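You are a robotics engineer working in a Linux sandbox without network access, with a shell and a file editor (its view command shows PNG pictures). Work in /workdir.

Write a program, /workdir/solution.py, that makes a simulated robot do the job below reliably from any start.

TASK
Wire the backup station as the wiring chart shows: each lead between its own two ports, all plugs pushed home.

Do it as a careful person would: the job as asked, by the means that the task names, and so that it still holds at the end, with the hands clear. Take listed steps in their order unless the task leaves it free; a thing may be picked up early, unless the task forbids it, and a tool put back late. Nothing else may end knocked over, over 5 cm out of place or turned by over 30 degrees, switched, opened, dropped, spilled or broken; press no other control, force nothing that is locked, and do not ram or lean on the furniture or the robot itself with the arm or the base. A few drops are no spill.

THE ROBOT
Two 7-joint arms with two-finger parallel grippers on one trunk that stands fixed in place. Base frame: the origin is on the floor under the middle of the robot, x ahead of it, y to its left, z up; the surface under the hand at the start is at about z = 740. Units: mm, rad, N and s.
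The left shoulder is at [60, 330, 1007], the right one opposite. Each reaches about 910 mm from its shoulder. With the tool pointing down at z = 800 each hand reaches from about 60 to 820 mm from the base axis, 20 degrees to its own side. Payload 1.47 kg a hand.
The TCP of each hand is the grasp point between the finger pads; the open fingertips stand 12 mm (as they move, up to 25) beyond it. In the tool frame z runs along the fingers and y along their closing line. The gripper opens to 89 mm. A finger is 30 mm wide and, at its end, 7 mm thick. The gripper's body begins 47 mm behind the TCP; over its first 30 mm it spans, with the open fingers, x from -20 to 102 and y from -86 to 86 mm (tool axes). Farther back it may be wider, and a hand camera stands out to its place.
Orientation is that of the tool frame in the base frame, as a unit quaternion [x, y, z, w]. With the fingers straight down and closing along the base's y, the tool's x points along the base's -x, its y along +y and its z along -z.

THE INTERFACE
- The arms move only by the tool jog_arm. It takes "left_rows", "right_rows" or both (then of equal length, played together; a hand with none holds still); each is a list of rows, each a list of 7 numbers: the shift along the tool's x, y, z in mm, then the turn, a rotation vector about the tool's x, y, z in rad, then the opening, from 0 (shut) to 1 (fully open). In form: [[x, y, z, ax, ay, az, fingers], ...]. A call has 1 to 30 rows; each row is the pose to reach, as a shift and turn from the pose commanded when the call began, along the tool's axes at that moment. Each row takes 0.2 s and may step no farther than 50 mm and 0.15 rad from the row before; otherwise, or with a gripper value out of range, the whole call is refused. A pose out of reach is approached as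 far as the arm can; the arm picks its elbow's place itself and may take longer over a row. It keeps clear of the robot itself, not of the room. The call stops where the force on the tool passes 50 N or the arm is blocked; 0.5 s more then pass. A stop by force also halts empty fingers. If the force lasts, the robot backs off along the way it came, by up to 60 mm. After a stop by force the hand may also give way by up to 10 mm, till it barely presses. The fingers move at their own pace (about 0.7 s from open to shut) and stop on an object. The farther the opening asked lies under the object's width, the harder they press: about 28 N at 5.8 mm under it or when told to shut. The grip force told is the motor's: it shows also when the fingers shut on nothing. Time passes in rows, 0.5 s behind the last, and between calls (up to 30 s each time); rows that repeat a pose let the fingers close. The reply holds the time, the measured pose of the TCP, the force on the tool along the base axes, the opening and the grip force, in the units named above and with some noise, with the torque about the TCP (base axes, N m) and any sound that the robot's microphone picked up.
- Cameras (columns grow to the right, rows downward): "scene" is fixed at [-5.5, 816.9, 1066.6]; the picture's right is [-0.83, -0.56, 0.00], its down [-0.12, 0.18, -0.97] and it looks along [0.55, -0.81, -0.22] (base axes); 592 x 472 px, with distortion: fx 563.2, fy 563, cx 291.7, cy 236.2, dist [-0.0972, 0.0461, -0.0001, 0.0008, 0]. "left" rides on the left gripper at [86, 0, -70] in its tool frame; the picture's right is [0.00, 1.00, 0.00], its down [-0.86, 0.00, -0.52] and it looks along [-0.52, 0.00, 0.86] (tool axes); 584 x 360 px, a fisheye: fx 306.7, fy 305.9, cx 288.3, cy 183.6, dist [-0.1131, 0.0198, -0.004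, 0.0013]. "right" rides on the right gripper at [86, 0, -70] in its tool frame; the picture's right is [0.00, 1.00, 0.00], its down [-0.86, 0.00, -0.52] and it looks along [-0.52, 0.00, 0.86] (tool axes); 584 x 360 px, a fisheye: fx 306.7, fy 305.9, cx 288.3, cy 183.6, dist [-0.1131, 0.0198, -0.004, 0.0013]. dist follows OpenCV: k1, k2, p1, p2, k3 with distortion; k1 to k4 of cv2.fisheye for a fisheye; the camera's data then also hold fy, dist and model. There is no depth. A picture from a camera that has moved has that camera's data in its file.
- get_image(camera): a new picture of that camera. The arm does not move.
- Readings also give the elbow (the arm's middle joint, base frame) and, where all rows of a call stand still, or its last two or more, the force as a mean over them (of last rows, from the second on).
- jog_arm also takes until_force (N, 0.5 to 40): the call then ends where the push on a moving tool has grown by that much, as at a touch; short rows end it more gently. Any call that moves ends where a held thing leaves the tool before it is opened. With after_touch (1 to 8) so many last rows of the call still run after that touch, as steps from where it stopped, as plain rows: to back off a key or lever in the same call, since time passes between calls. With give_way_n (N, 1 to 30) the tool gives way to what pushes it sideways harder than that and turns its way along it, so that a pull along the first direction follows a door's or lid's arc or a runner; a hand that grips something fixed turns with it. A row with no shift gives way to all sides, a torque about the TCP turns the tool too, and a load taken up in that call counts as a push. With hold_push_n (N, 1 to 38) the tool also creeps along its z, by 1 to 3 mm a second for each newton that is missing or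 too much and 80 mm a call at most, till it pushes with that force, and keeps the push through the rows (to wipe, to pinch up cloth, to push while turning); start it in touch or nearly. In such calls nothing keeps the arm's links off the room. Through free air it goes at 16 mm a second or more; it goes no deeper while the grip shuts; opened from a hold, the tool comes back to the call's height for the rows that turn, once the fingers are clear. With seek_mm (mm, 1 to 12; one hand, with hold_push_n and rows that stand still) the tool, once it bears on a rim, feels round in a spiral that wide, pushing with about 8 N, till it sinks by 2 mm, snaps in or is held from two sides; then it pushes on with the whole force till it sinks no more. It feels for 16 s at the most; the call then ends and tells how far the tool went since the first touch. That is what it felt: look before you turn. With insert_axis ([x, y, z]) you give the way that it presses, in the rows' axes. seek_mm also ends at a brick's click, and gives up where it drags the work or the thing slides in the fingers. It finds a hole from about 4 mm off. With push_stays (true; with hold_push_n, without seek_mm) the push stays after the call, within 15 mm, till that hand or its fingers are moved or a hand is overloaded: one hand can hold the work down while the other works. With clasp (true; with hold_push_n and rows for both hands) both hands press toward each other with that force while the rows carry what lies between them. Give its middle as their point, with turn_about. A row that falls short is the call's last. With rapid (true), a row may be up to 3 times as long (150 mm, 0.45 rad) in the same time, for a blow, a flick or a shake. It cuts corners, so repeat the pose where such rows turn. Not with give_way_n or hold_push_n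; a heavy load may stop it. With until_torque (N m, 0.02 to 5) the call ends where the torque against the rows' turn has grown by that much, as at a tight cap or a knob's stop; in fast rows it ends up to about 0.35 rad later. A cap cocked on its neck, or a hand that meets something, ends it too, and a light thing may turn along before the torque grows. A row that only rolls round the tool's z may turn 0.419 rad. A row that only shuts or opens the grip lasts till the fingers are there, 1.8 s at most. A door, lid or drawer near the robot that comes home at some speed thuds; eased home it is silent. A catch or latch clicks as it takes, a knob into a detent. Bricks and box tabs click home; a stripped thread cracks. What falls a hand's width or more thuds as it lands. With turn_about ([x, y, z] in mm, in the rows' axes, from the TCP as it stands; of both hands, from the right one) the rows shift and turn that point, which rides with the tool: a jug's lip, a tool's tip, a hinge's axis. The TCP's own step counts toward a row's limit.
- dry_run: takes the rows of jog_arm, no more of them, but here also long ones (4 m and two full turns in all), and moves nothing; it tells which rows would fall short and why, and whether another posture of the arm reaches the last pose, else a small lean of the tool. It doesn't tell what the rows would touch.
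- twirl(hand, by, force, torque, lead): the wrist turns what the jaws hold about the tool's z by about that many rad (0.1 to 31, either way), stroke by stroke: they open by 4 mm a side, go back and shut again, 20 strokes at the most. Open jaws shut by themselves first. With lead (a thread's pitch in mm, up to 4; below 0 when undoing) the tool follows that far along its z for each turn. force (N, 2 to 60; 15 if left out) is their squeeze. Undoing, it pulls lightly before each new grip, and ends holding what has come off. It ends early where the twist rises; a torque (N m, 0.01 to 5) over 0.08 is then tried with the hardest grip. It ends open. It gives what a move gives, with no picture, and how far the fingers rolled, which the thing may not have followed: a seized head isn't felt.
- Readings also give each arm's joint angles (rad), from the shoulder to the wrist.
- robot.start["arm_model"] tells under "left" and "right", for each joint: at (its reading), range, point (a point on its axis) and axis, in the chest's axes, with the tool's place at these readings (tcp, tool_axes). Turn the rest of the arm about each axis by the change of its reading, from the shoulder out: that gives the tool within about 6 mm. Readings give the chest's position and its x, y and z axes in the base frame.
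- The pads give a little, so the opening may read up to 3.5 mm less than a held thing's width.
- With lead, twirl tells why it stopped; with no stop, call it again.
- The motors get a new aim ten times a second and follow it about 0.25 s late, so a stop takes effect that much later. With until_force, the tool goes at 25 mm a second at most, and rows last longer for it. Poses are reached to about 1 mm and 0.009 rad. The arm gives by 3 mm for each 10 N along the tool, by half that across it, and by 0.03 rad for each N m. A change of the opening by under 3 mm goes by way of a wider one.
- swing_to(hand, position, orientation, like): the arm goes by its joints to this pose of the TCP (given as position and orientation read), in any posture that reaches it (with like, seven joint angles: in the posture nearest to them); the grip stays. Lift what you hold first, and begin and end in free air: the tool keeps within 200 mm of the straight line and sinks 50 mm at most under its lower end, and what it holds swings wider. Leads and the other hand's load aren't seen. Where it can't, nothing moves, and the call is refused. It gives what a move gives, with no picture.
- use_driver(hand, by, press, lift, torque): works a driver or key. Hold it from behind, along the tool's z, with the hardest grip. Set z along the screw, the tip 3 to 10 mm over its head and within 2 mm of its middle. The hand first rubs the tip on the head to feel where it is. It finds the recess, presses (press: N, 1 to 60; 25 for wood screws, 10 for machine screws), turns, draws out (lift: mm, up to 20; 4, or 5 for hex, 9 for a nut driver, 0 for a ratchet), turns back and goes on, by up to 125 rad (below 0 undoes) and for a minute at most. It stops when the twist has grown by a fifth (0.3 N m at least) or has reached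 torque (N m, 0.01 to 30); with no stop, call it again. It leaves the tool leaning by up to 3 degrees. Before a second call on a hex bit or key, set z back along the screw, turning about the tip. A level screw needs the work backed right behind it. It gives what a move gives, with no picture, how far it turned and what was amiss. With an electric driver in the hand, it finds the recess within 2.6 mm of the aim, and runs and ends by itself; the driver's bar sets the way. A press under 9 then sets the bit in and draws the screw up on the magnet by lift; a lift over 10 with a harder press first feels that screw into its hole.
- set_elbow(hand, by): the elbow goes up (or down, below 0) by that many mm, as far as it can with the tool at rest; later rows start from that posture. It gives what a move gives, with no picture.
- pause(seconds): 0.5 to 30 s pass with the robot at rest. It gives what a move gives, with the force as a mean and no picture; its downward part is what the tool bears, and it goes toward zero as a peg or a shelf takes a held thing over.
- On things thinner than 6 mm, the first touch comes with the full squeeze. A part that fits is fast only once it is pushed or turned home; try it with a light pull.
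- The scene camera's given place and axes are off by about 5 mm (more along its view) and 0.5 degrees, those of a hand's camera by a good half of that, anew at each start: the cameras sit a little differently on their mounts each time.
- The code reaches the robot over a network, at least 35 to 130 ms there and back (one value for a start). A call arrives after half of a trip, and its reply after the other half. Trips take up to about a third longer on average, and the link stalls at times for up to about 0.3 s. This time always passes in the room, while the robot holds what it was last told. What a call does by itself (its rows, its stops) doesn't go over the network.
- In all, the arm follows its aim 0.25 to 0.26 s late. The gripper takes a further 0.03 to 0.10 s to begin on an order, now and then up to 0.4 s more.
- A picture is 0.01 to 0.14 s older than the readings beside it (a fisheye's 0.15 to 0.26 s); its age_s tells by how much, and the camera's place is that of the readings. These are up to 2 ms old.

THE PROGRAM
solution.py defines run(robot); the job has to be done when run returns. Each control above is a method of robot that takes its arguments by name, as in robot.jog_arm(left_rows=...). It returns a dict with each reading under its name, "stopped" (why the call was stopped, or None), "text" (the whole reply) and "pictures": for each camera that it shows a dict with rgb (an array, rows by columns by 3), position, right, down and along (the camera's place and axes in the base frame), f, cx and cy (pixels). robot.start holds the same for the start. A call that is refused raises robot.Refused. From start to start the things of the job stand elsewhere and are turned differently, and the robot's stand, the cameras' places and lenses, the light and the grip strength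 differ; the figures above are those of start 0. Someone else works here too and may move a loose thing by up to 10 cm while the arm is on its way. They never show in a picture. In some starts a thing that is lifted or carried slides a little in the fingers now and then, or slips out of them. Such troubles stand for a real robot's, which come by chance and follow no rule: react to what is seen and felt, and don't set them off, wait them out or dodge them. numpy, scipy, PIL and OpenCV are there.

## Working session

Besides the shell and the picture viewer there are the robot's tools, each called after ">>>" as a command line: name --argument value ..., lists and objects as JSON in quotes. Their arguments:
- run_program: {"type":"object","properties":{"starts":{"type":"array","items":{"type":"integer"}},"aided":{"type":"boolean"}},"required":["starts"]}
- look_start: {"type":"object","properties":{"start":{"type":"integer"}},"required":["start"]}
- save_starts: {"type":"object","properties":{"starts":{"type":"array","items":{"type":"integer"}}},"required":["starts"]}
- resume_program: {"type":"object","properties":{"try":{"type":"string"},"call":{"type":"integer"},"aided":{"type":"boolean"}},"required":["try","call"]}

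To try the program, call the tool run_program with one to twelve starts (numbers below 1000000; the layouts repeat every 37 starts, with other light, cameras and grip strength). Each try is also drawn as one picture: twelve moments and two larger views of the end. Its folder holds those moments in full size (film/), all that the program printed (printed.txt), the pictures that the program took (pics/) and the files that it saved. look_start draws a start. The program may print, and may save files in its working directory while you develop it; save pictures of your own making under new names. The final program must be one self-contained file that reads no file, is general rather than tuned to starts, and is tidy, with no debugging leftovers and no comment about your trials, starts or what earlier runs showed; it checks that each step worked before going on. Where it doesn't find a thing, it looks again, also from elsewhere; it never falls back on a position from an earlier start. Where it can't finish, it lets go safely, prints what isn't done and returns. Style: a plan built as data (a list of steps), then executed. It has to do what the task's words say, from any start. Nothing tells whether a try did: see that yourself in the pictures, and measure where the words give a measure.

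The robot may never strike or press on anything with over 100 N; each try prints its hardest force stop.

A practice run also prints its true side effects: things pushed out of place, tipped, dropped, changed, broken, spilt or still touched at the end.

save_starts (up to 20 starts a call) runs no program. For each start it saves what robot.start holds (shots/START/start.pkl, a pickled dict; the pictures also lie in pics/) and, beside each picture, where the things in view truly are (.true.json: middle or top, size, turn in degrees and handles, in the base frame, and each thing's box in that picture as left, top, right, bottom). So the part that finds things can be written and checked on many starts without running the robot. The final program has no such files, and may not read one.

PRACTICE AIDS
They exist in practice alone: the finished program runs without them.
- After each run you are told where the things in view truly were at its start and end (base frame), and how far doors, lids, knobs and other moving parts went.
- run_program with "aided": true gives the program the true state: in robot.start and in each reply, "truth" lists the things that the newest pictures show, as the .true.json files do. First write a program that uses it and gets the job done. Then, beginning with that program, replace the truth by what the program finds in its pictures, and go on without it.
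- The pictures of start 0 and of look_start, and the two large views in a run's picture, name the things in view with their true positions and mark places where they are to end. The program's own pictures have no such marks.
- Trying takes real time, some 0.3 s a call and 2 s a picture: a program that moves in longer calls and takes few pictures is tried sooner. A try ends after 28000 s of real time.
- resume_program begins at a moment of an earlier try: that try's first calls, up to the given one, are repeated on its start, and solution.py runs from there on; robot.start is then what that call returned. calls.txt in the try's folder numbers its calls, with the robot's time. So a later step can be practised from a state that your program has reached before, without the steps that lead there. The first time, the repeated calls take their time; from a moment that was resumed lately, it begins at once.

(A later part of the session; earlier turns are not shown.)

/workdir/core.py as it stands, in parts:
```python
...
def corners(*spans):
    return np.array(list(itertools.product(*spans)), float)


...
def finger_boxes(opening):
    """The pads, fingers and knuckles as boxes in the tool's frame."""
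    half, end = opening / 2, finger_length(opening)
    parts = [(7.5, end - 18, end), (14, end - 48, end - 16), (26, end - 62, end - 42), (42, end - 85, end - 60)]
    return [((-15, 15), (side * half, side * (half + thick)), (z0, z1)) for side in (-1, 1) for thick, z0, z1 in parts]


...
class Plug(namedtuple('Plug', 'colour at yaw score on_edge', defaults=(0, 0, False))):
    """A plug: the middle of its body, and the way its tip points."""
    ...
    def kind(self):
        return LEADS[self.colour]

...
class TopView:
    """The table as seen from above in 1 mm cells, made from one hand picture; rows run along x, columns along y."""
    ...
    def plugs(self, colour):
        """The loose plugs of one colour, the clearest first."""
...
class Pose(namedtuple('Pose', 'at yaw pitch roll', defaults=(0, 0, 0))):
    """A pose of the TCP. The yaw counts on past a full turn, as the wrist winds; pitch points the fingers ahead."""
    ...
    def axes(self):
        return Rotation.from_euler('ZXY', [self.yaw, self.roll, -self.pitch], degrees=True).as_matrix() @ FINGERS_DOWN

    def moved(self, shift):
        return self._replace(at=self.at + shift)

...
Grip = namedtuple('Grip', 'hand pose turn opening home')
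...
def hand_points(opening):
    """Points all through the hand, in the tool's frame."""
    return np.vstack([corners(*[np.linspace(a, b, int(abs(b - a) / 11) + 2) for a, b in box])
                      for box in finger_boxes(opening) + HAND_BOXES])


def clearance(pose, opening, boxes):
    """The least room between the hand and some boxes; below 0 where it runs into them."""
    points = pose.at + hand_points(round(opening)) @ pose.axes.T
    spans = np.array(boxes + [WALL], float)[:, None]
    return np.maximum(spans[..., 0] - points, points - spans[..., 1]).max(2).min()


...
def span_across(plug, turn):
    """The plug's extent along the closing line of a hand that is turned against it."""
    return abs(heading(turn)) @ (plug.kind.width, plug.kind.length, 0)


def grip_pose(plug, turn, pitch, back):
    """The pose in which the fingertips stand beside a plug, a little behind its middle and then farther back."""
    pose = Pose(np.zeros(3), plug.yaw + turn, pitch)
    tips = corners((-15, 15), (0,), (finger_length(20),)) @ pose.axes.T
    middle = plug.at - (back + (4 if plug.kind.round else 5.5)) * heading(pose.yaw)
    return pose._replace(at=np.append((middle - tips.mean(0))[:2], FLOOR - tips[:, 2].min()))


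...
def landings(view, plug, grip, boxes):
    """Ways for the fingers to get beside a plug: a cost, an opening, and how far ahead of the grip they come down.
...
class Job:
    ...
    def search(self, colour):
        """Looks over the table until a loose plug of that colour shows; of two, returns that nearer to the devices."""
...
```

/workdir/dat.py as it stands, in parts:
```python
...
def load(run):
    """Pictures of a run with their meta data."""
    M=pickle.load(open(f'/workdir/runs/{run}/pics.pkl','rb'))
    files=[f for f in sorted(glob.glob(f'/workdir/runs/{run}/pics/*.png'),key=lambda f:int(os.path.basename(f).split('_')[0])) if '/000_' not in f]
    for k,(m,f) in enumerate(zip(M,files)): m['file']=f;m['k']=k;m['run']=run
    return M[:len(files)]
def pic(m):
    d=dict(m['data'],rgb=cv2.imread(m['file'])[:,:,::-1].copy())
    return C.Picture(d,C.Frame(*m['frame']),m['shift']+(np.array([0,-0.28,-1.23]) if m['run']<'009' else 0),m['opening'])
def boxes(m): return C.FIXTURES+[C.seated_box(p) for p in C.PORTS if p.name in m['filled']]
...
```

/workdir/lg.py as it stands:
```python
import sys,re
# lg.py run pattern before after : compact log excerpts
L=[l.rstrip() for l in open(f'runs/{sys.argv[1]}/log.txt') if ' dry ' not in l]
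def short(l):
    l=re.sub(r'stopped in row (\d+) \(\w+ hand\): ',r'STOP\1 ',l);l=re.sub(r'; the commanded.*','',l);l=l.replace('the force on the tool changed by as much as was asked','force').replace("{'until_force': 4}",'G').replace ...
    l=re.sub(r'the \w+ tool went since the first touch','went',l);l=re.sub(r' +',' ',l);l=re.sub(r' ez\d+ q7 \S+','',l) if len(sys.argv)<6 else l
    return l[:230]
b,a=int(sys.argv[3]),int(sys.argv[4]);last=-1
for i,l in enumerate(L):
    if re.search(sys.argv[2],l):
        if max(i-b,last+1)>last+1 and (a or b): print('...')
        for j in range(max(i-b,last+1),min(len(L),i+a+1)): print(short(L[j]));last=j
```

View /workdir/v/a.png

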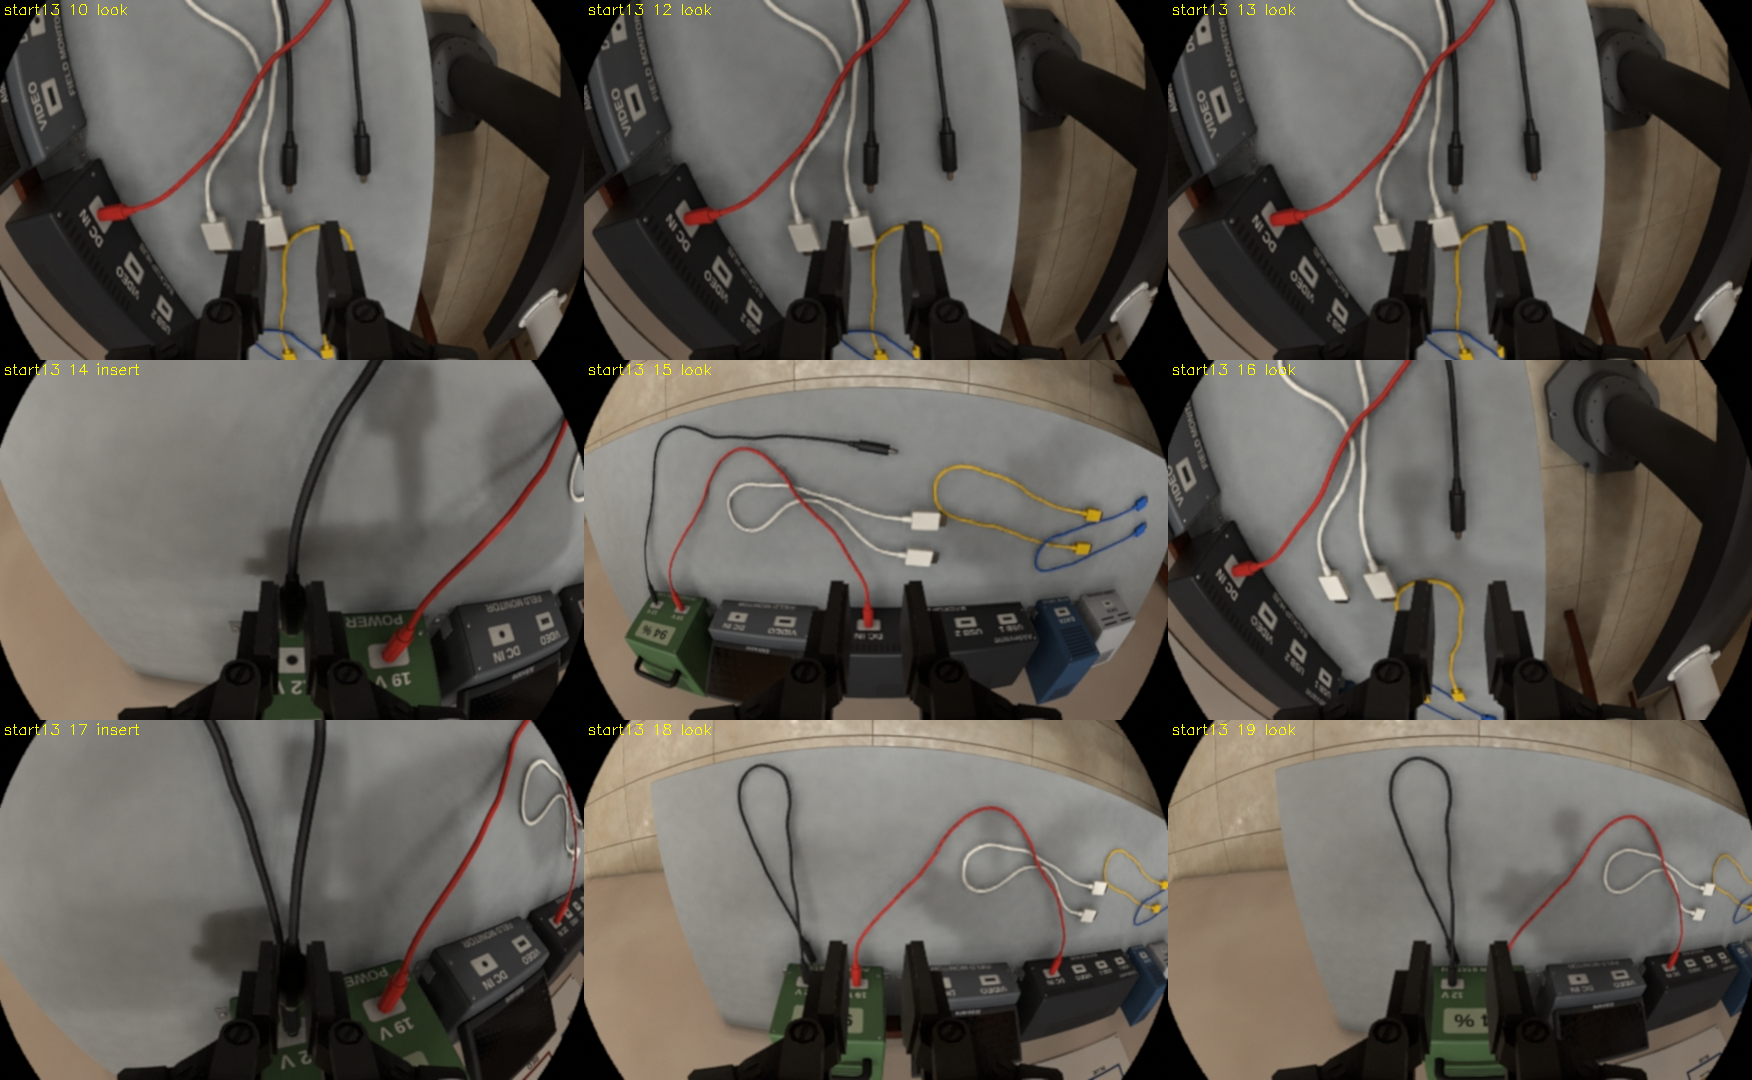

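```bash
cd /workdir && python lg.py 013_start7 '^(grasp|insert|  !!|connect|  -> search|put_down|draw_out|check)' 0 0 | sed -n '28,70p' | cut -c1-170; python lg.py 013_start7 'reads 3.0' 14 14 | cut -c1-150; grep -n PIC runs/013_start7/log.txt | sed -n '24,60p' | awk '{print $2,$4,$6}' | tr '\n' ';'
```

```text
grasp white@[-33. 121.]/-118/s0.35 Grip(right [-45.3 127.6 29.2]y-28p20r0 turn90 home=None) 0
draw_out hub VIDEO
 -> search white@[-127. 121.]/-106/s0.80
grasp white@[-124. 111.]/80/s0.61 Grip(left [-125.6 102.2 27.4]y80p8r0 turn0 home=[-24. 29. 57.9]y0p8r0) -30
insert hub VIDEO Grip(left [-125.6 102.2 27.4]y80p8r0 turn0 home=[-24. 29. 57.9]y0p8r0)
connect hub USB 1
 -> search yellow@[-116. 216.]/80/s0.71
grasp yellow@[-117. 217.]/80/s0.74 Grip(left [-118.6 208.2 27.4]y80p8r0 turn0 home=[-24. 153. 57.9]y0p8r0) -20
insert hub USB 1 Grip(left [-118.6 208.2 27.4]y80p8r0 turn0 home=[-24. 153. 57.9]y0p8r0)
connect desk drive DATA
 -> search yellow@[-156. 218.]/88/s0.69
grasp yellow@[-154. 215.]/88/s0.76 Grip(left [-154.3 206.1 27.4]y88p8r0 turn0 home=[-24. 255. 57.9]y0p8r0) 0
insert desk drive DATA Grip(left [-154.3 206.1 27.4]y88p8r0 turn0 home=[-24. 255. 57.9]y0p8r0)
connect hub USB 2
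 -> search blue@[-76. 269.]/90/s0.61
grasp blue@[-76. 270.]/94/s0.60 Grip(left [-75.2 258.5 28.5]y94p14r0 turn0 home=[-26.5 91. 59. ]y0p14r0) 0
 !! grasp the grip on the blue plug reads 3.0 mm
 !! connect the grip on the blue plug reads 3.0 mm
connect hub USB 2
 -> search blue@[-75. 281.]/84/s0.62
grasp blue@[-73. 277.]/86/s0.62 Grip(left [-73.6 268.1 27.4]y86p8r0 turn0 home=[-24. 91. 57.9]y0p8r0) 0
insert hub USB 2 Grip(left [-73.6 268.1 27.4]y86p8r0 turn0 home=[-24. 91. 57.9]y0p8r0)
connect card station DATA
 -> search blue@[-105. 291.]/92/s0.69E
grasp blue@[-101. 288.]/94/s0.74 Grip(left [-100.4 279.1 27.4]y94p8r0 turn0 home=[-24. 375. 57.9]y0p8r0) 0
insert card station DATA Grip(left [-100.4 279.1 27.4]y94p8r0 turn0 home=[-24. 375. 57.9]y0p8r0)
check_ports
connect desk drive DATA
 -> search yellow@[-72. 157.]/-6/s0.53E
grasp yellow@[-70. 157.]/-2/s0.39E Grip(left [-78.9 157.3 27.4]y-2p8r0 turn0 home=[-24. 255. 57.9]y0p8r0) 50
 !! grasp the left hand fell short: out of reach
 !! connect the left hand fell short: out of reach
put_down
 !! put_down the left hand fell short: STOP4 the held thing left the tool
connect desk drive DATA
 -> search yellow@[-29. 154.]/4/s0.41
grasp yellow@[-49. 156.]/-4/s0.32 Grip(left [-57.9 156.6 27.4]y-4p8r0 turn0 home=[-24. 255. 57.9]y0p8r0) 30
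 !! grasp the left hand fell short: STOP2 the force on the tool passed its limit at 55 N (the readings are from after the stop)
 !! connect the left hand fell short: STOP2 the force on the tool passed its limit at 55 N (the readings are from after the stop)
put_down
 !! put_down the plug is caught
connect desk drive DATA
 -> search yellow@[-27. 165.]/8/s0.50
...
 #272 t559.1 l [-75. 260.7 125.1]y90p0r0 F[-1. -1. 1.] w27.3 stops so far: 1, the hardest at 50 N
 #273 PIC 30 ['look', 'look_closely']
 -> look_closely (view,blue@[-76. 270.]/94/s0.60)
choose_grip blue@[-76. 270.]/94/s0.60 hub USB 2
 -> choose_grip Grip(left [-75.2 258.5 28.5]y94p14r0 turn0 home=[-26.5 91. 59. ]y0p14r0)
grasp blue@[-76. 270.]/94/s0.60 Grip(left [-75.2 258.5 28.5]y94p14r0 turn0 home=[-26.5 91. 59. ]y0p14r0) 0
 #275 t567.5 l [-73.3 260. 95.4]y94p14r0 F[ 1. 0. -0.] w26.8 stops so far: 1, the hardest at 50 N
 #276 t568.5 l [-73.3 258.8 45.5]y94p14r-0 F[2. 1. 3.] w27.1 stops so far: 1, the hardest at 50 N
 #277 t569.3 l [-75.6 258.6 45. ]y94p14r0 F[ 1. -0. 3.] w27.1 stops so far: 1, the hardest at 50 N
 #278 t571.9 l [-76.9 257.5 32. ]y94p14r0 F[-1. -0. 1.] w27.1 G heard: pop stops so far: 1, the hardest at 50 N STOP9 force
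 #279 t572.7 l [-77.7 258.3 32.4]y94p14r0 F[-1. -1. 2.] w27.1 stops so far: 1, the hardest at 50 N
 #280 t573.8 l [-77.2 259.1 32.6]y94p14r0 F[-1. -0. 2.] w3.0 stops so far: 1, the hardest at 50 N
 #281 t575.4 l [-77.2 258.9 32.9]y94p14r0 F[ 0. -1. 0.] w22.1 stops so far: 1, the hardest at 50 N
 #282 t576.1 l [-78.3 250.4 68.9]y94p14r0 F[ 0. 2. -0.] w22.1 stops so far: 1, the hardest at 50 N
 !! grasp the grip on the blue plug reads 3.0 mm
 !! connect the grip on the blue plug reads 3.0 mm
recover
 #283 t576.9 l [-77.4 249.2 95. ]y94p14r0 F[-0. 1. -1.] w22.1 stops so far: 1, the hardest at 50 N
connect hub USB 2
search blue
 #285 t580.4 l [-182.2 276.8 225.2]y-0p0r0 F[-1. 0. -0.] w22.1 stops so far: 1, the hardest at 50 N
 #286 PIC 31 ['look', 'look_over']
 -> search blue@[-75. 281.]/84/s0.62
choose_grip blue@[-75. 281.]/84/s0.62 hub USB 2
 -> choose_grip Grip(left [-76.5 267.1 29.2]y84p20r0 turn0 home=[-29. 91. 59.7]y0p20r0)
look_closely blue@[-75. 281.]/84/s0.62 Grip(left [-76.5 267.1 29.2]y84p20r0 turn0 home=[-29. 91. 59.7]y0p20r0)
 #288 t587.1 l [-76.6 266.9 124.4]y84p13r0 F[-1. -0. 0.] w26.9 stops so far: 1, the hardest at 50 N
 #289 PIC 32 ['look', 'look_closely']
 -> look_closely (view,blue@[-73. 277.]/86/s0.62)
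choose_grip blue@[-73. 277.]/86/s0.62 hub USB 2
#206 23 'look_closely'];#219 24 'connect'];#229 25 'look_closely'];#241 26 'connect'];#250 27 'look_over'];#253 28 'look_closely'];#264 29 'connect'];#273 30 'look_closely'];#286 31 'look_over'];#289 32 'look_closely'];#299 33 'connect'];#308 34 'look_over'];#311 35 'look_closely'];#322 36 'connect'];#331 37 'look_over'];#334 38 'look_over'];#338 39 'look_over'];#341 40 'look_over'];#345 41 'look_over'];#348 42 'look_closely'];#367 43 'look_over'];#370 44 'look_over'];#373 45 'look_over'];#376 46 'look_over'];#379 47 'look_closely'];#398 48 'look_over'];#401 49 'look_closely'];#404 50 'look_closely'];#407 51 'look_closely'];#422 52 'look_over'];#425 53 'look_closely'];#435 54 'look_over'];#438 55 'look_over'];#443 56 'look_over'];#446 57 'look_over'];#450 58 'look_over'];#453 59 'look_closely'];
```

```bash
cd /workdir && python dat.py 013_start7:25,27,30,31,34,38,41,42,47 ; grep -h "heard" runs/013*/log.txt runs/010*/log.txt | grep -o "heard: [a-z, ]*" | sort | uniq -c; python lg.py 013_start7 'hardest at 50' 3 0 | head -8 | cut -c1-200; grep -n "heard: pop" runs/01[03]*/log.txt | cut -c1-120
```

```text
      1 heard: pop
      2 heard: pop stops so far
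    219 heard: snap stopped in row 
     17 heard: snap stops so far
      1 heard: thud stopped in row 
...
 #136 t277.8 l [-54. 122.4 45.9]y-22p20r0 F[ 0. -0. 0.] w36.9
 #137 t280.2 l [-53.8 122.5 30.3]y-22p20r0 F[0. 1. 2.] w36.9 G
 #138 t281.1 l [-54.2 122.5 29.4]y-22p20r0 F[0. 2. 4.] w37.1 G
 #139 t282.4 l [-54.8 121.8 30. ]y-22p20r-0 F[0. 0. 1.] w0.0 stops so far: 1, the hardest at 50 N STOP2 the force on the tool passed its limit at 50 N (the readings are from after the stop)
 #140 t283.6 l [-54.7 121.1 30. ]y-22p20r0 F[0. 0. 0.] w22.1 stops so far: 1, the hardest at 50 N
 #141 t284.5 l [-66.8 125.8 66.2]y-22p20r-0 F[-1. 1. -0.] w22.1 stops so far: 1, the hardest at 50 N
 !! grasp the grip on the white plug reads 0.0 mm
runs/013_start13/log.txt:282:      #196 t420.1 r [ -34.  -378.9   86.1]y-344p14r-1 F[-2.  0.  2.] w12.0 ez1176 q7 0.5,0.
runs/013_start7/log.txt:384:      #278 t571.9 l [-76.9 257.5  32. ]y94p14r0 F[-1. -0.  1.] w27.1 ez1200 q7 0.1,0.7,0.3,1
runs/013_start7/log.txt:534:      #393 t771.1 l [-42.  152.4  76.3]y-4p6r0 F[-4.  1.  2.] w17.2 ez1209 q7 0.2,0.7,0.2,1.Traceback (most recent call last):
  File "/workdir/lg.py", line 12, in <module>
    for j in range(max(i-b,last+1),min(len(L),i+a+1)): print(short(L[j]));last=j
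                                                       ~~~~~^^^^^^^^^^^^^
BrokenPipeError: [Errno 32] Broken pipe
```

View /workdir/v/a.png

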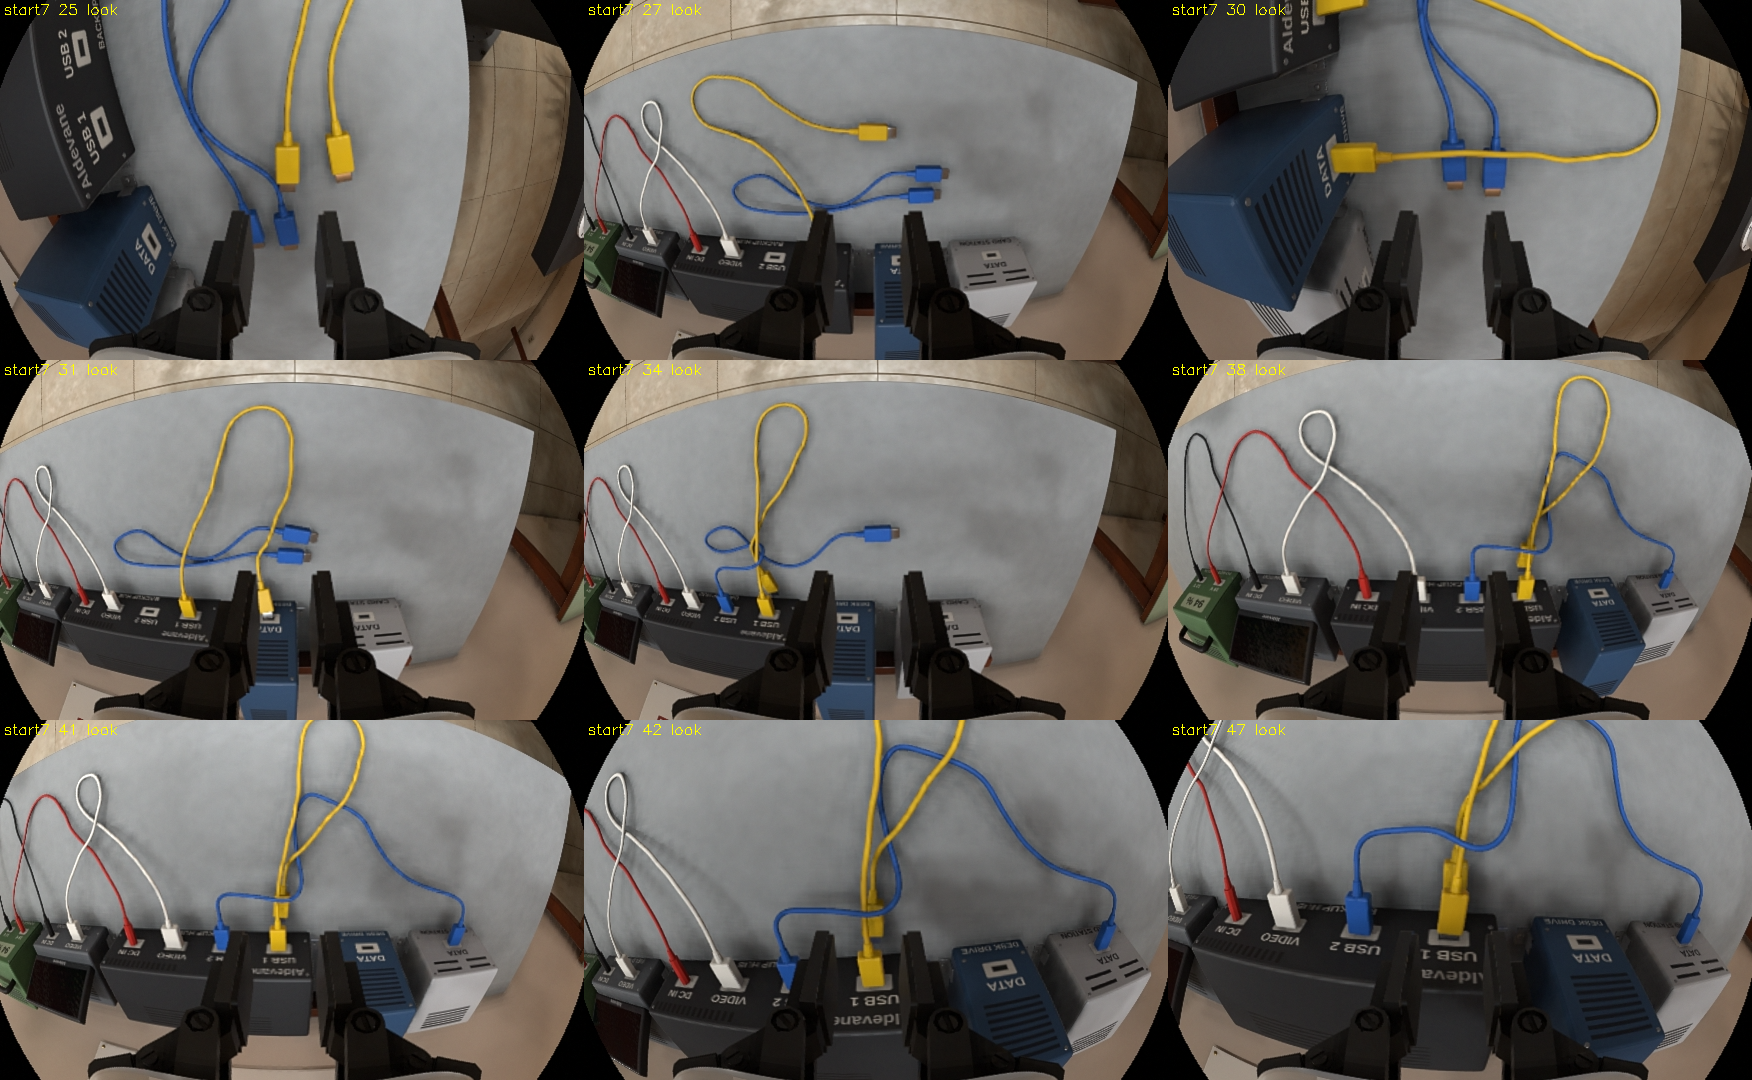

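```bash
cd /workdir && cat > hs.py <<'E'
import re,glob,sys
import numpy as np
num=r'\s*(-?[\d.]+)'
rows=[]
for f in sorted(sum((glob.glob(f'runs/{a}*/log.txt') for a in sys.argv[1:]),[])):
    L=open(f).read().split('\n')
    for i,l in enumerate(L):
        if not l.startswith('grasp') or 'turn0 ' not in l or 'home=None' in l: continue
        m=re.search(r'Grip\(\w+ \['+num*3+r'\s*\]y\S+?p(\d+)',l);z0=float(m[3]);shift=int(l.split()[-1])
        j=i+1;zs=[];stopped=False
        while L[j].startswith('      '):
            q=re.search(r'[lr] \['+num*3+r'\s*\].* w([\d.]+)',L[j])
            if q: zs.append((float(q[3]),float(q[4])))
            stopped|='force' in L[j].replace('until_force','')
            j+=1
        if not L[j].startswith('insert'): continue
        z,w=zs[-2 if shift else -1]
        k=j+1;went=[]
        while k<len(L) and L[k].startswith('      '):
            if 'seek_mm' in L[k]:
                g=re.search(r'first touch: (\[.*?\])',L[k]);went.append(g[1] if g else '-')
            k+=1
        ok='!!' not in L[k]
        rows.append((round(z-z0,1),l.split()[1].split('@')[0],int(m[4]),shift,stopped,w,ok,went,f[5:].split('/')[0]))
print(len(rows),np.histogram([r[0] for r in rows],[-3,-1,0,0.5,1,1.5,2,3,4,7])[0])
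for r in sorted(rows):
    if r[0]>1.5 or not r[6] or len(r[7])>1: print(*r)
E
python hs.py 010 013
```

```text
248 [  9 106  70  45   5   2   6   4   1]
-0.9 red 14 70 False 12.0 False ['[6.9, -1.1, 2.0]', '[6.0, -0.4, 0.8]'] 010_start24
-0.9 yellow 8 0 False 17.0 True ['[0.2, -13.5, 3.8]', '[10.1, 3.5, 3.1]'] 013_start23
-0.5 yellow 8 0 False 17.1 False ['[8.3, 0.1, 4.4]', '[8.9, 0.3, 5.0]'] 010_start7
-0.3 black 8 0 False 12.1 True ['[10.5, -2.4, 4.1]', '[7.4, -0.8, 1.1]'] 013_start13
-0.2 white 14 0 False 20.7 False [] 010_start24
0.0 white 14 0 False 20.7 False [] 010_start24
0.2 blue 2 0 False 17.2 True ['[0.0, -10.0, -3.0]', '[10.2, 2.7, 1.9]'] 013_start23
0.5 white 14 0 False 20.8 False [] 010_start13
0.7 black 14 30 True 12.1 False ['[0.0, 13.2, -3.2]', '[0.1, -4.4, -2.1]'] 010_start21
0.7 white 8 0 False 21.2 False [] 010_start13
0.8 yellow 8 0 False 17.2 True ['-', '[7.6, 0.3, 1.6]'] 013_start5
1.1 black 8 -10 False 12.0 False [] 010_start7
1.1 blue 2 0 False 17.3 False ['[2.8, -9.6, -0.8]', '[7.3, -5.0, -3.2]'] 010_start24
1.9 yellow 8 20 False 17.4 True ['[10.3, 2.8, 3.3]'] 010_start19
2.0 black 8 -30 False 12.1 True ['[8.1, 1.6, 2.2]'] 013_start21
2.0 red 2 0 False 12.2 True ['[10.5, 2.0, 1.1]'] 010_start26
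2.2 white 14 0 True 20.8 True ['[6.5, 4.4, 1.2]'] 010_start12
2.7 red 8 0 True 11.9 True ['[9.6, -0.3, 1.4]'] 013_start35
2.7 yellow 8 0 True 17.1 True ['[10.4, 3.0, 2.1]'] 013_start21
2.8 yellow 8 0 True 17.2 True ['[10.3, 1.9, 2.6]'] 010_start21
3.2 black 8 0 True 12.1 False [] 013_start13
3.2 yellow 8 -30 False 18.3 False ['[0.3, 3.5, -2.7]'] 013_start13
3.6 black 14 0 True 12.0 False ['[11.2, 1.0, 1.3]'] 013_start13
3.9 white 8 30 True 20.8 True ['[8.1, 0.2, 2.2]'] 010_start19
4.0 black 14 0 True 13.5 False ['[0.3, 5.5, 2.8]', '[0.4, 6.3, 1.0]'] 013_start13
```

```bash
cd /workdir && cat > t15.py <<'E'
from dat import *
import sys
run,k=sys.argv[1],int(sys.argv[2]);pitch=int(sys.argv[3])
m=load(run)[k];p=pic(m);B=boxes(m);v=C.TopView(p,B);t=C.Plug(*m['target'])
plug=min(v.plugs(t.colour),key=t.distance);print(plug)
g=C.Grip(None,C.grip_pose(plug,0,pitch,0),0,plug.kind.width+10,None)
for w in sorted(C.landings(v,plug,g,B))[:8]: print(np.array(w))
print(sorted(set((w[2],w[1]) for w in C.landings(v,plug,g,B))))
E
python t15.py 013_start7 30 14; python t15.py 013_start13 10 8; python lg.py 013_start11 '!! .*out of reach' 5 0 x | cut -c1-220 | head -30; python lg.py 013_start21 '!! grasp a finger' 7 0 | cut -c1-160
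```

```text
Plug(colour='blue', at=array([-76. , 270. ,   5.5]), yaw=94, score=0.5964131951332092, on_edge=False)
[136.1  27.    0. ]
[(0, 27)]
Plug(colour='black', at=array([-154.,  -29.,    6.]), yaw=76, score=0.7896956205368042, on_edge=False)
[25.6 19.   0. ]
[40.1 19.  10. ]
[57.4 19.  20. ]
[70.7 22.   0. ]
[77.6 36.  70. ]
[ 80.  19. -10.]
[86.4 22.  10. ]
[95.6 36.  60. ]
[(-70, 19), (-70, 22), (-70, 28), (-70, 36), (-60, 19), (-60, 22), (-60, 28), (-60, 36), (-50, 19), (-50, 22), (-50, 28), (-50, 36), (-40, 19), (-40, 22), (-40, 28), (-40, 36), (-30, 19), (-30, 22), (-30, 28), (-30, 36), (-20, 19), (-20, 22), (-20, 28), (-20, 36), (-10, 19), (-10, 22), (-10, 28), (-10, 36), (0, 19), (0, 22), (0, 28), (0, 36), (10, 19), (10, 22), (10, 28), (10, 36), (20, 19), (20, 22), (20, 28), (20, 36), (30, 19), (30, 22), (30, 28), (30, 36), (40, 19), (40, 22), (40, 28), (40, 36), (50, 19), (50, 22), (50, 28), (50, 36), (60, 19), (60, 22), (60, 28), (60, 36), (70, 19), (70, 22), (70, 28), (70, 36)]
...
 #97 PIC 10 ['look', 'look_over']
 -> search red@[-190. -206.]/108/s0.71
choose_grip red@[-190. -206.]/108/s0.71 hub DC IN
 #98 t219.3 r [-226.8 -412.7 248.8]y-25p0r-0 F[1. 0. 0.] w23.0 ez1262 q7 2.7,0.7,-3.1,2.6,0.1,1.3,-3.1 right hand out of reach, approached as far as the arm can: row 6 (row 6: joint 3, 7 at its end (1 is at the shoulder)
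 #99 t220.1 r [-228.5 -420.7 250.1]y-26p-0r-1 F[ 0. -1. -0.] w23.0 ez1262 q7 2.7,0.7,-3.1,2.6,0.0,1.3,-3.1 right hand out of reach, approached as far as the arm can: row 1 (row 1: joint 3, 7 at its end (1 is at the shoul
 !! choose_grip the right hand fell short: out of reach
 !! connect the right hand fell short: out of reach
...
search red
 -> search red@[-190. -206.]/108/s0.71
choose_grip red@[-190. -206.]/108/s0.71 hub DC IN
 #100 t222.4 r [-229.8 -429.1 252.4]y-28p0r-1 F[-0. 0. 0.] w23.0 ez1258 q7 2.7,0.7,-3.1,2.6,0.0,1.3,-3.1 right hand out of reach, approached as far as the arm can: row 1 (row 1: joint 3, 7 at its end (1 is at the shoulde
 #101 t223.2 r [-230.8 -438.8 253. ]y-30p-0r-1 F[-0. -0. -0.] w23.0 ez1264 q7 2.7,0.7,-3.1,2.6,0.0,1.3,-3.0 right hand out of reach, approached as far as the arm can: row 1 (row 1: joint 3, 7 at its end (1 is at the shou
 !! choose_grip the right hand fell short: out of reach
 !! connect the right hand fell short: out of reach
...
search red
 -> search red@[-190. -206.]/108/s0.71
choose_grip red@[-190. -206.]/108/s0.71 hub DC IN
 #102 t225.6 r [-232.8 -446.7 253.8]y-31p0r-1 F[-0. 1. 0.] w23.0 ez1263 q7 2.6,0.7,-3.1,2.6,0.0,1.3,-3.1 right hand out of reach, approached as far as the arm can: row 1 (row 1: joint 3, 7 at its end (1 is at the shoulde
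 #103 t226.4 r [-233.2 -453.8 254.7]y-32p-0r-2 F[-0. 0. 0.] w23.0 ez1266 q7 2.6,0.7,-3.1,2.5,0.0,1.3,-3.1 right hand out of reach, approached as far as the arm can: row 1 (row 1: joint 3, 7 at its end (1 is at the should
 !! choose_grip the right hand fell short: out of reach
 !! connect the right hand fell short: out of reach
...
search red
 -> search red@[-190. -206.]/108/s0.71
choose_grip red@[-190. -206.]/108/s0.71 hub DC IN
 #104 t228.8 r [-234.1 -457.3 255.1]y-33p-0r-2 F[-0. -0. 0.] w23.0 ez1270 q7 2.6,0.7,-3.1,2.5,0.0,1.3,-3.1 right hand out of reach, approached as far as the arm can: row 1 (row 1: joint 3, 7 at its end (1 is at the shoul
 #105 t229.6 r [-234.8 -460.1 255.1]y-33p-0r-2 F[-0. 0. -0.] w23.0 ez1268 q7 2.6,0.7,-3.1,2.5,0.0,1.3,-3.1 right hand out of reach, approached as far as the arm can: row 1 (row 1: joint 3, 7 at its end (1 is at the shoul
...
 -> choose_grip Grip(right [-57.3 100.3 28.5]y-292p14r0 turn0 home=[ -26.5 -140. 59. ]y-360p14r0)
grasp white@[-53. 111.]/68/s0.66 Grip(right [-57.3 100.3 28.5]y-292p14r0 turn0 home=[ -26.5 -140. 59. ]y-360p14r0) 0
 #159 t342.7 r [-56.4 100.3 95. ]y-292p14r0 F[-2. 0. -0.] w31.1
 #160 t343.7 r [-58. 103.9 45.6]y-292p14r0 F[ 1. 0. -1.] w31.1
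 #161 t344.5 r [-58. 99.1 46.9]y-292p14r-0 F[-0. 1. -0.] w31.1
 #162 t346.1 r [-57. 97.1 41.5]y-292p14r-0 F[-0. -0. 1.] w31.1 G STOP5 force
 #163 t347.0 r [-56.6 97.5 42. ]y-292p14r-0 F[-0. -1. 0.] w31.1
 !! grasp a finger came down on something beside the white plug
...
 -> choose_grip Grip(right [-58.3 99.3 28.5]y-292p14r0 turn0 home=[ -26.5 -140. 59. ]y-360p14r0)
grasp white@[-54. 110.]/68/s0.61 Grip(right [-58.3 99.3 28.5]y-292p14r0 turn0 home=[ -26.5 -140. 59. ]y-360p14r0) 0
 #169 t360.7 r [-58.9 98.8 94.7]y-292p14r0 F[-0. -0. -0.] w31.1
 #170 t361.7 r [-59.2 100.9 45.7]y-292p14r0 F[ 0. -1. 1.] w31.1
 #171 t362.5 r [-58.7 99. 44.5]y-292p14r-0 F[ 2. -0. 0.] w31.1
 #172 t364.2 r [-57.6 98.5 39.3]y-292p14r-0 F[-0. -1. 1.] w30.3 G STOP5 force
 #173 t365.0 r [-57.5 98.7 39.9]y-292p14r-1 F[-3. -1. -0.] w30.3
 !! grasp a finger came down on something beside the white plug
...
choose_grip white@[-54. 110.]/68/s0.64 monitor VIDEO
 -> choose_grip Grip(right [-58.3 99.3 28.5]y-292p14r0 turn0 home=[ -26.5 -140. 59. ]y-360p14r0)
grasp white@[-54. 110.]/68/s0.64 Grip(right [-58.3 99.3 28.5]y-292p14r0 turn0 home=[ -26.5 -140. 59. ]y-360p14r0) 0
 #179 t378.9 r [-58. 97.7 95.7]y-292p14r0 F[ 0. -0. 0.] w31.0
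 #180 t379.9 r [-58.9 98.2 46.4]y-292p14r0 F[0. 1. 0.] w31.0
 #181 t381.7 r [-58.2 99.3 39.6]y-292p14r0 F[-3. -2. -0.] w30.4 G STOP6 force
 #182 t382.5 r [-58.2 99. 40.5]y-292p14r0 F[-2. -0. -1.] w30.4
 !! grasp a finger came down on something beside the white plug
```

```bash
cd /workdir && grep -B7 "grasp white@\[-5[34]" runs/013_start21/log.txt | grep PIC; python lg.py 013_start21 '^grasp white' 0 0 | cut -c1-150;  python lg.py 013_start13 'yellow plug did not' 26 0 | cut -c1-150 | head -30
```

```text
      #157 PIC 15 ['look', 'look_closely']
      #167 PIC 16 ['look', 'look_closely']
      #177 PIC 17 ['look', 'look_closely']
      #186 PIC 18 ['look', 'look_closely']
grasp white@[-53. 111.]/68/s0.66 Grip(right [-57.3 100.3 28.5]y-292p14r0 turn0 home=[ -26.5 -140. 59. ]y-360p14r0) 0
grasp white@[-54. 110.]/68/s0.61 Grip(right [-58.3 99.3 28.5]y-292p14r0 turn0 home=[ -26.5 -140. 59. ]y-360p14r0) 0
grasp white@[-54. 110.]/68/s0.64 Grip(right [-58.3 99.3 28.5]y-292p14r0 turn0 home=[ -26.5 -140. 59. ]y-360p14r0) 0
grasp white@[-54. 110.]/68/s0.62 Grip(right [-59.2 97. 29.2]y-292p20r0 turn0 home=[ -29. -140. 59.7]y-360p20r0) 0
grasp white@[-109. 106.]/56/s0.74 Grip(right [-114. 98.6 27.4]y56p8r0 turn0 home=[-24. 29. 57.9]y0p8r0) 0
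...
choose_grip yellow@[-151. 270.]/76/s0.59E desk drive DATA
 -> choose_grip Grip(left [-153.2 261.3 27.4]y76p8r0 turn0 home=[-24. 255. 57.9]y0p8r0)
look_closely yellow@[-151. 270.]/76/s0.59E Grip(left [-153.2 261.3 27.4]y76p8r0 turn0 home=[-24. 255. 57.9]y0p8r0)
 #319 t694.6 l [-152.8 261.3 125.1]y76p0r0 F[0. 0. 0.] w26.6
 #320 PIC 34 ['look', 'look_closely']
 -> look_closely (view,yellow@[-148. 269.]/76/s0.68)
choose_grip yellow@[-148. 269.]/76/s0.68 desk drive DATA
 -> choose_grip Grip(left [-150.2 260.3 27.4]y76p8r0 turn0 home=[-24. 255. 57.9]y0p8r0)
grasp yellow@[-148. 269.]/76/s0.68 Grip(left [-150.2 260.3 27.4]y76p8r0 turn0 home=[-24. 255. 57.9]y0p8r0) -30
 #322 t705.8 l [-157.2 231. 94.6]y76p8r-0 F[-0. 0. 0.] w26.6
 #323 t706.8 l [-157.3 231.3 43.9]y76p9r-0 F[ 0. -1. 1.] w26.6
 #324 t709.4 l [-157.2 232.3 26.8]y76p8r-0 F[-1. 0. -0.] w26.6 G
 #325 t711.9 l [-149.5 260.3 26.6]y76p8r-0 F[1. 0. 1.] w26.6 {'until_force': 12}
 #326 t717.7 l [-148.1 259.7 30.6]y76p8r-0 F[-1. 0. 6.] w18.3
 #327 t719.1 l [-157.1 231.1 30. ]y76p9r-0 F[ 1. -0. -1.] w0.4
insert desk drive DATA Grip(left [-150.2 260.3 27.4]y76p8r0 turn0 home=[-24. 255. 57.9]y0p8r0)
 #328 t720.5 l [-157.8 230.6 79.6]y76p8r-0 F[ 0. -1. -1.] w0.4
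 #329 t721.5 l [-157.2 230.5 94.2]y76p8r-0 F[-0. 0. 0.] w0.4
 #330 t724.2 l [-65.1 254.5 94.5]y0p9r0 F[-0. -0. -0.] w0.4
 #331 t725.2 l [-65.6 254.6 61.4]y0p8r0 F[-1. 1. 1.] w0.4
 #332 PIC 35 ['insert', 'connect']
 #333 t726.5 l [-42. 254.6 61.1]y0p8r0 F[0. 0. 1.] w0.4
 #334 t745.1 l [-17. 258.5 58.2]y-0p8r1 F[-9. -2. -0.] w0.4 {seek5} went: [0.3, 3.5, -2.7]
 #335 t746.5 l [-28.9 262.4 59.5]y0p8r1 F[-0. -0. 1.] w0.4
 #336 t747.5 l [-33.3 257.6 58.1]y-0p8r0 F[-0. 0. -0.] w0.4
 #337 t748.2 l [-58. 258.9 58. ]y-0p8r0 F[-1. 0. -0.] w0.4
 !! insert the yellow plug did not go into desk drive DATA
 !! connect the yellow plug did not go into desk drive DATA
```

```bash
cd /workdir && python dat.py 013_start21:15,17,18 013_start13:34,35,36; python t15.py 013_start21 15 14 | head -9 | cut -c1-200
```

```text
Plug(colour='white', at=array([-53. , 111. ,   5.5]), yaw=68, score=0.6576399803161621, on_edge=False)
[ 0. 31.  0.]
[(0, 31)]
```

View /workdir/v/a.png

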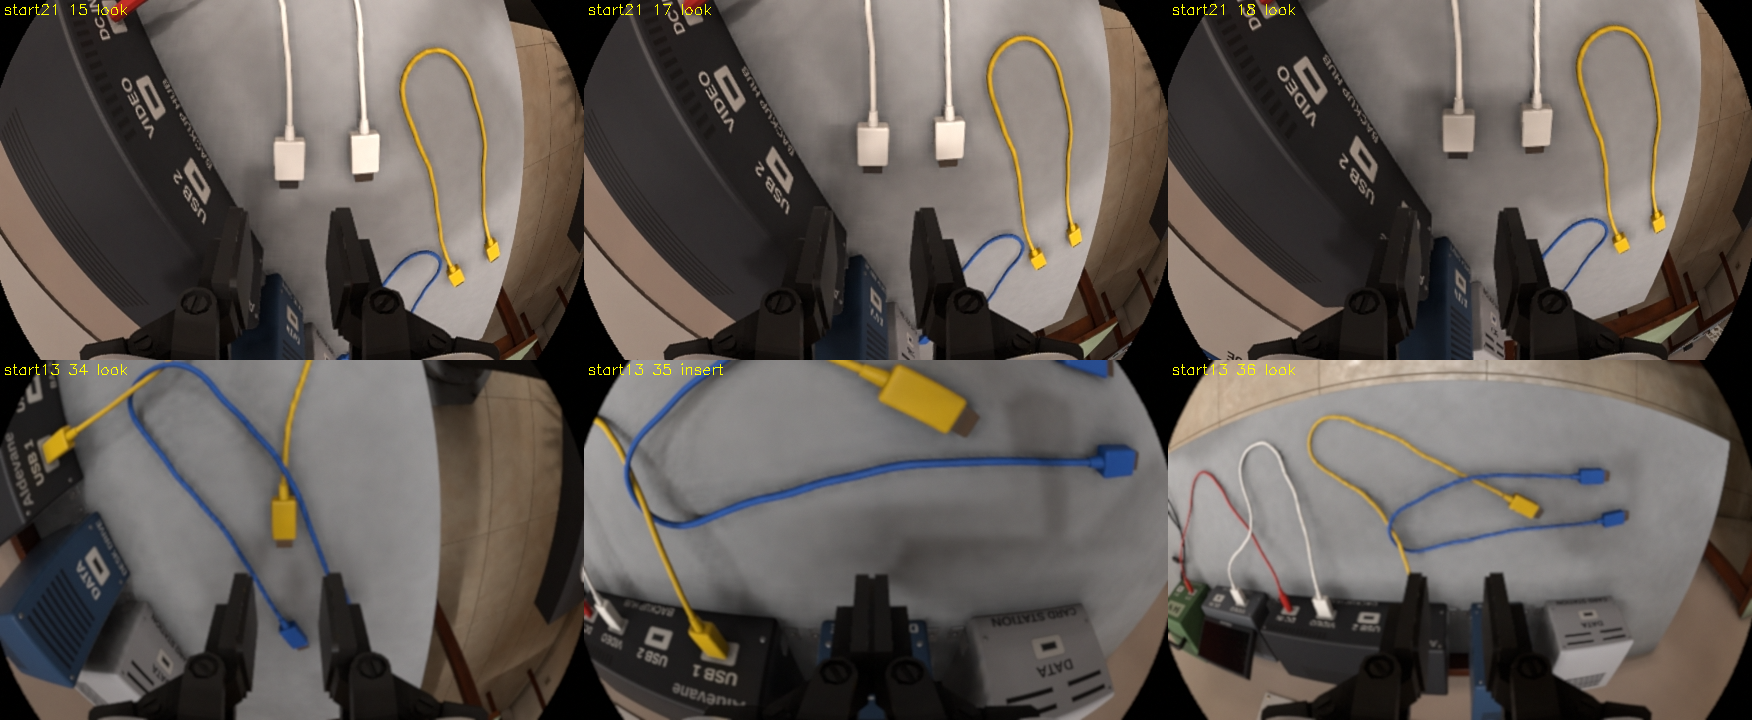

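```bash
cd /workdir && python - <<'E'
import core as C, numpy as np, time
for at,p,w in (([-57,97.1,41.5],14,31.1),([-57.6,98.5,39.3],14,31),([-58.2,99.3,39.6],14,31),([-59.2,97,29.2],20,31)):
    P=C.Pose(np.array(at),68,p)
    o=[]
    for b in C.finger_boxes(w)+C.HAND_BOXES:
        pts=P.at+C.corners(*[np.linspace(a,c,8) for a,c in b])@P.axes.T
        s=np.array(C.FIXTURES,float)[:,None]
        o.append(np.maximum(s[...,0]-pts,pts-s[...,1]).max(2).min())
    print(np.round(o,1), C.clearance(P,w,C.FIXTURES))
t=time.time()
for i in range(100): C.clearance(P,31,C.FIXTURES)
print((time.time()-t)*10,'ms',len(C.hand_points(31)))
E
grep "^  frame" runs/013_start21/log.txt | cut -c1-60; python lg.py 013_start21 '^grasp white.*p20r0\) 0' 0 7 | cut -c1-140; grep -h "^grasp" runs/01[03]*/log.txt | python -c "
import sys,re,numpy as np,core as C
num=r'\s*(-?[\d.]+)'
R=[]
for l in sys.stdin:
    m=re.search(r'Grip\(\w+ \['+num*3+r'\s*\]y(\S+?)p(\d+)r\S+ turn(\S+)',l);col=l.split()[1].split('@')[0]
    P=C.Pose(np.array([float(m[i]) for i in (1,2,3)]),float(m[4]),float(m[5]));o=C.span_across(C.Plug(col,0),int(m[6]))+10
    r=min(C.clearance(P.moved(C.UP*z),o,C.FIXTURES) for z in (0,30,60))
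    if r<8: R.append((round(r,1),m[6],m[5],int(P.yaw)%360))
print(sorted(R))"
```

```text
[28.  23.4 14.6  1.4 63.8 65.2 67.6 69.2  6.8 24.7 49.4 52.2 72.5] 1.474603667319066
[28.6 24.  15.3  2.1 64.3 65.8 68.1 69.8  5.7 22.5 47.2 52.8 70.3] 2.0746036673190673
[29.2 24.6 15.9  2.7 64.9 66.4 68.7 70.4  6.  22.8 47.5 53.4 70.6] 2.6746036673190687
[29.5 25.5 17.7  5.2 65.2 67.2 70.6 72.9  6.5 16.8 38.  56.3 51.3] 5.187099867007447
4.446554183959961 ms 2760
  frame [696.3 -50.8 740. ] -0.09 
  frame [697.3 -50.7 740. ] -0.03 {'red': ['red@[ -74. -181.
  frame [697.3 -50.7 740.8] -0.03 
...
grasp white@[-54. 110.]/68/s0.62 Grip(right [-59.2 97. 29.2]y-292p20r0 turn0 home=[ -29. -140. 59.7]y-360p20r0) 0
 #188 t396.7 r [-57. 97.4 95.7]y-292p20r0 F[0. 0. 1.] w31.4
 #189 t398.5 r [-56. 97.4 45. ]y-292p20r0 F[ 1. -0. 1.] w31.4
 #190 t399.3 r [-59.7 96.3 45.3]y-292p20r0 F[0. 0. 1.] w31.4
 #191 t402.4 r [-61.5 96. 29.6]y-292p20r0 F[-0. -0. 1.] w31.4 G
 #192 t403.6 r [-61.7 96.5 30. ]y-292p20r-0 F[-0. 1. 0.] w21.2
insert monitor VIDEO Grip(right [-59.2 97. 29.2]y-292p20r0 turn0 home=[ -29. -140. 59.7]y-360p20r0)
 #193 t405.2 r [-62.2 96. 80.6]y-292p20r-0 F[ 1. -0. -1.] w21.2
[(np.float64(1.7), '0', '2', 76), (np.float64(1.8), '0', '14', 68), (np.float64(2.2), '0', '14', 74), (np.float64(2.5), '0', '14', 16), (np.float64(2.6), '0', '27', 70), (np.float64(2.8), '0', '14', 68), (np.float64(2.8), '0', '14', 68), (np.float64(3.5), '0', '27', 62), (np.float64(4.3), '0', '8', 122), (np.float64(4.5), '90', '20', 332), (np.float64(4.9), '0', '8', 114), (np.float64(5.2), '0', '20', 68), (np.float64(5.6), '0', '14', 76), (np.float64(5.8), '0', '8', 110), (np.float64(6.0), '0', '2', 126), (np.float64(6.2), '180', '14', 54), (np.float64(7.2), '0', '2', 150), (np.float64(7.2), '0', '20', 42), (np.float64(7.4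), '0', '2', 58), (np.float64(8.0), '-90', '20', 352)]
```

```bash
cd /workdir && cat > zs.py <<'E'
import re,glob,sys,core as C
num=r'\s*(-?[\d.]+)'
for f in sorted(sum((glob.glob(f'runs/{a}*/log.txt') for a in sys.argv[1:]),[])):
    L=open(f).read().split('\n');filled=[];port=None;out=[]
    for i,l in enumerate(L):
        if l.startswith('insert'): port=[p for p in C.PORTS if l.startswith('insert '+p.name)][0]
        if 'heard: snap' in l: filled.append(port)
        if l.startswith('grasp') and filled:
            m=re.search(r'(\w+)@\['+num*2+r'\s*\]/(\S+?)/',l);x,y=float(m[2]),float(m[3])
            d=min((y-p.y for p in filled),key=abs)
            j=i+1
            while L[j].startswith('      '): j+=1
            if (x>-100 and abs(d)<85) or (x>-135 and abs(d)<45): out.append(f"({m[1][:3]} {x:.0f},{d:.0f} y{m[4]} t{re.search('turn(\S+)',l)[1]} s{l.split()[-1]}{' FAIL' if '!!' in L[j] else ''})")
    print(f[5:].split('/')[0],*out[:6])
E
python zs.py 010 013 2>/dev/null
```

```text
010_start12 (red -75,31 y64 t0 s0) (red -122,42 y46 t0 s0)
010_start13 (whi -80,47 y78 t0 s0) (whi -39,-12 y-126 t180 s0 FAIL) (whi -33,-23 y34 t0 s0)
010_start15 (whi -81,48 y84 t0 s0) (whi -17,64 y82 t-90 s0) (whi -82,56 y88 t0 s0)
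010_start16 (red -79,46 y98 t0 s0) (red -98,7 y92 t0 s0)
010_start19 (red -96,36 y98 t0 s0) (blu -106,27 y90 t0 s10)
010_start20
010_start21 (red -73,30 y86 t-90 s0) (red -131,21 y40 t0 s0)
010_start24 (whi -29,69 y74 t-90 s0) (whi -82,65 y82 t0 s0) (blu -124,-14 y124 t0 s0 FAIL) (blu -125,-13 y124 t0 s0) (blu -121,-22 y134 t0 s0) (blu -123,-26 y-62 t0 s0)
010_start26 (red -94,64 y108 t0 s0) (whi -70,57 y88 t0 s0) (whi -22,48 y-118 t90 s0) (whi -79,43 y76 t0 s0)
010_start33 (blu -82,53 y70 t0 s0) (blu -108,25 y88 t0 s0)
010_start4 (red -80,44 y122 t0 s0)
010_start7 (red -126,41 y100 t0 s0) (blu -56,66 y112 t-90 s0)
013_start1 (red -80,57 y108 t0 s-10) (red -130,39 y108 t0 s0)
013_start11
013_start13 (bla -25,1 y16 t0 s0) (bla -28,4 y-10 t0 s-70 FAIL) (whi -81,56 y82 t0 s0)
013_start21 (red -74,30 y86 t-90 s0) (red -121,36 y26 t0 s0)
013_start23
013_start24 (whi -80,35 y84 t0 s0) (whi -129,4 y78 t0 s0) (blu -89,71 y26 t0 s0)
013_start25
013_start30 (whi -114,33 y126 t0 s0)
013_start31 (whi -99,70 y60 t0 s0)
013_start35 (whi -82,53 y90 t0 s0) (whi -127,12 y72 t0 s0)
013_start5
013_start7 (red -127,42 y102 t0 s0) (blu -76,15 y94 t0 s0 FAIL) (blu -73,22 y86 t0 s0) (blu -101,33 y94 t0 s0) (yel -70,4 y-2 t0 s50 FAIL) (yel -49,3 y-4 t0 s30 FAIL)
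```

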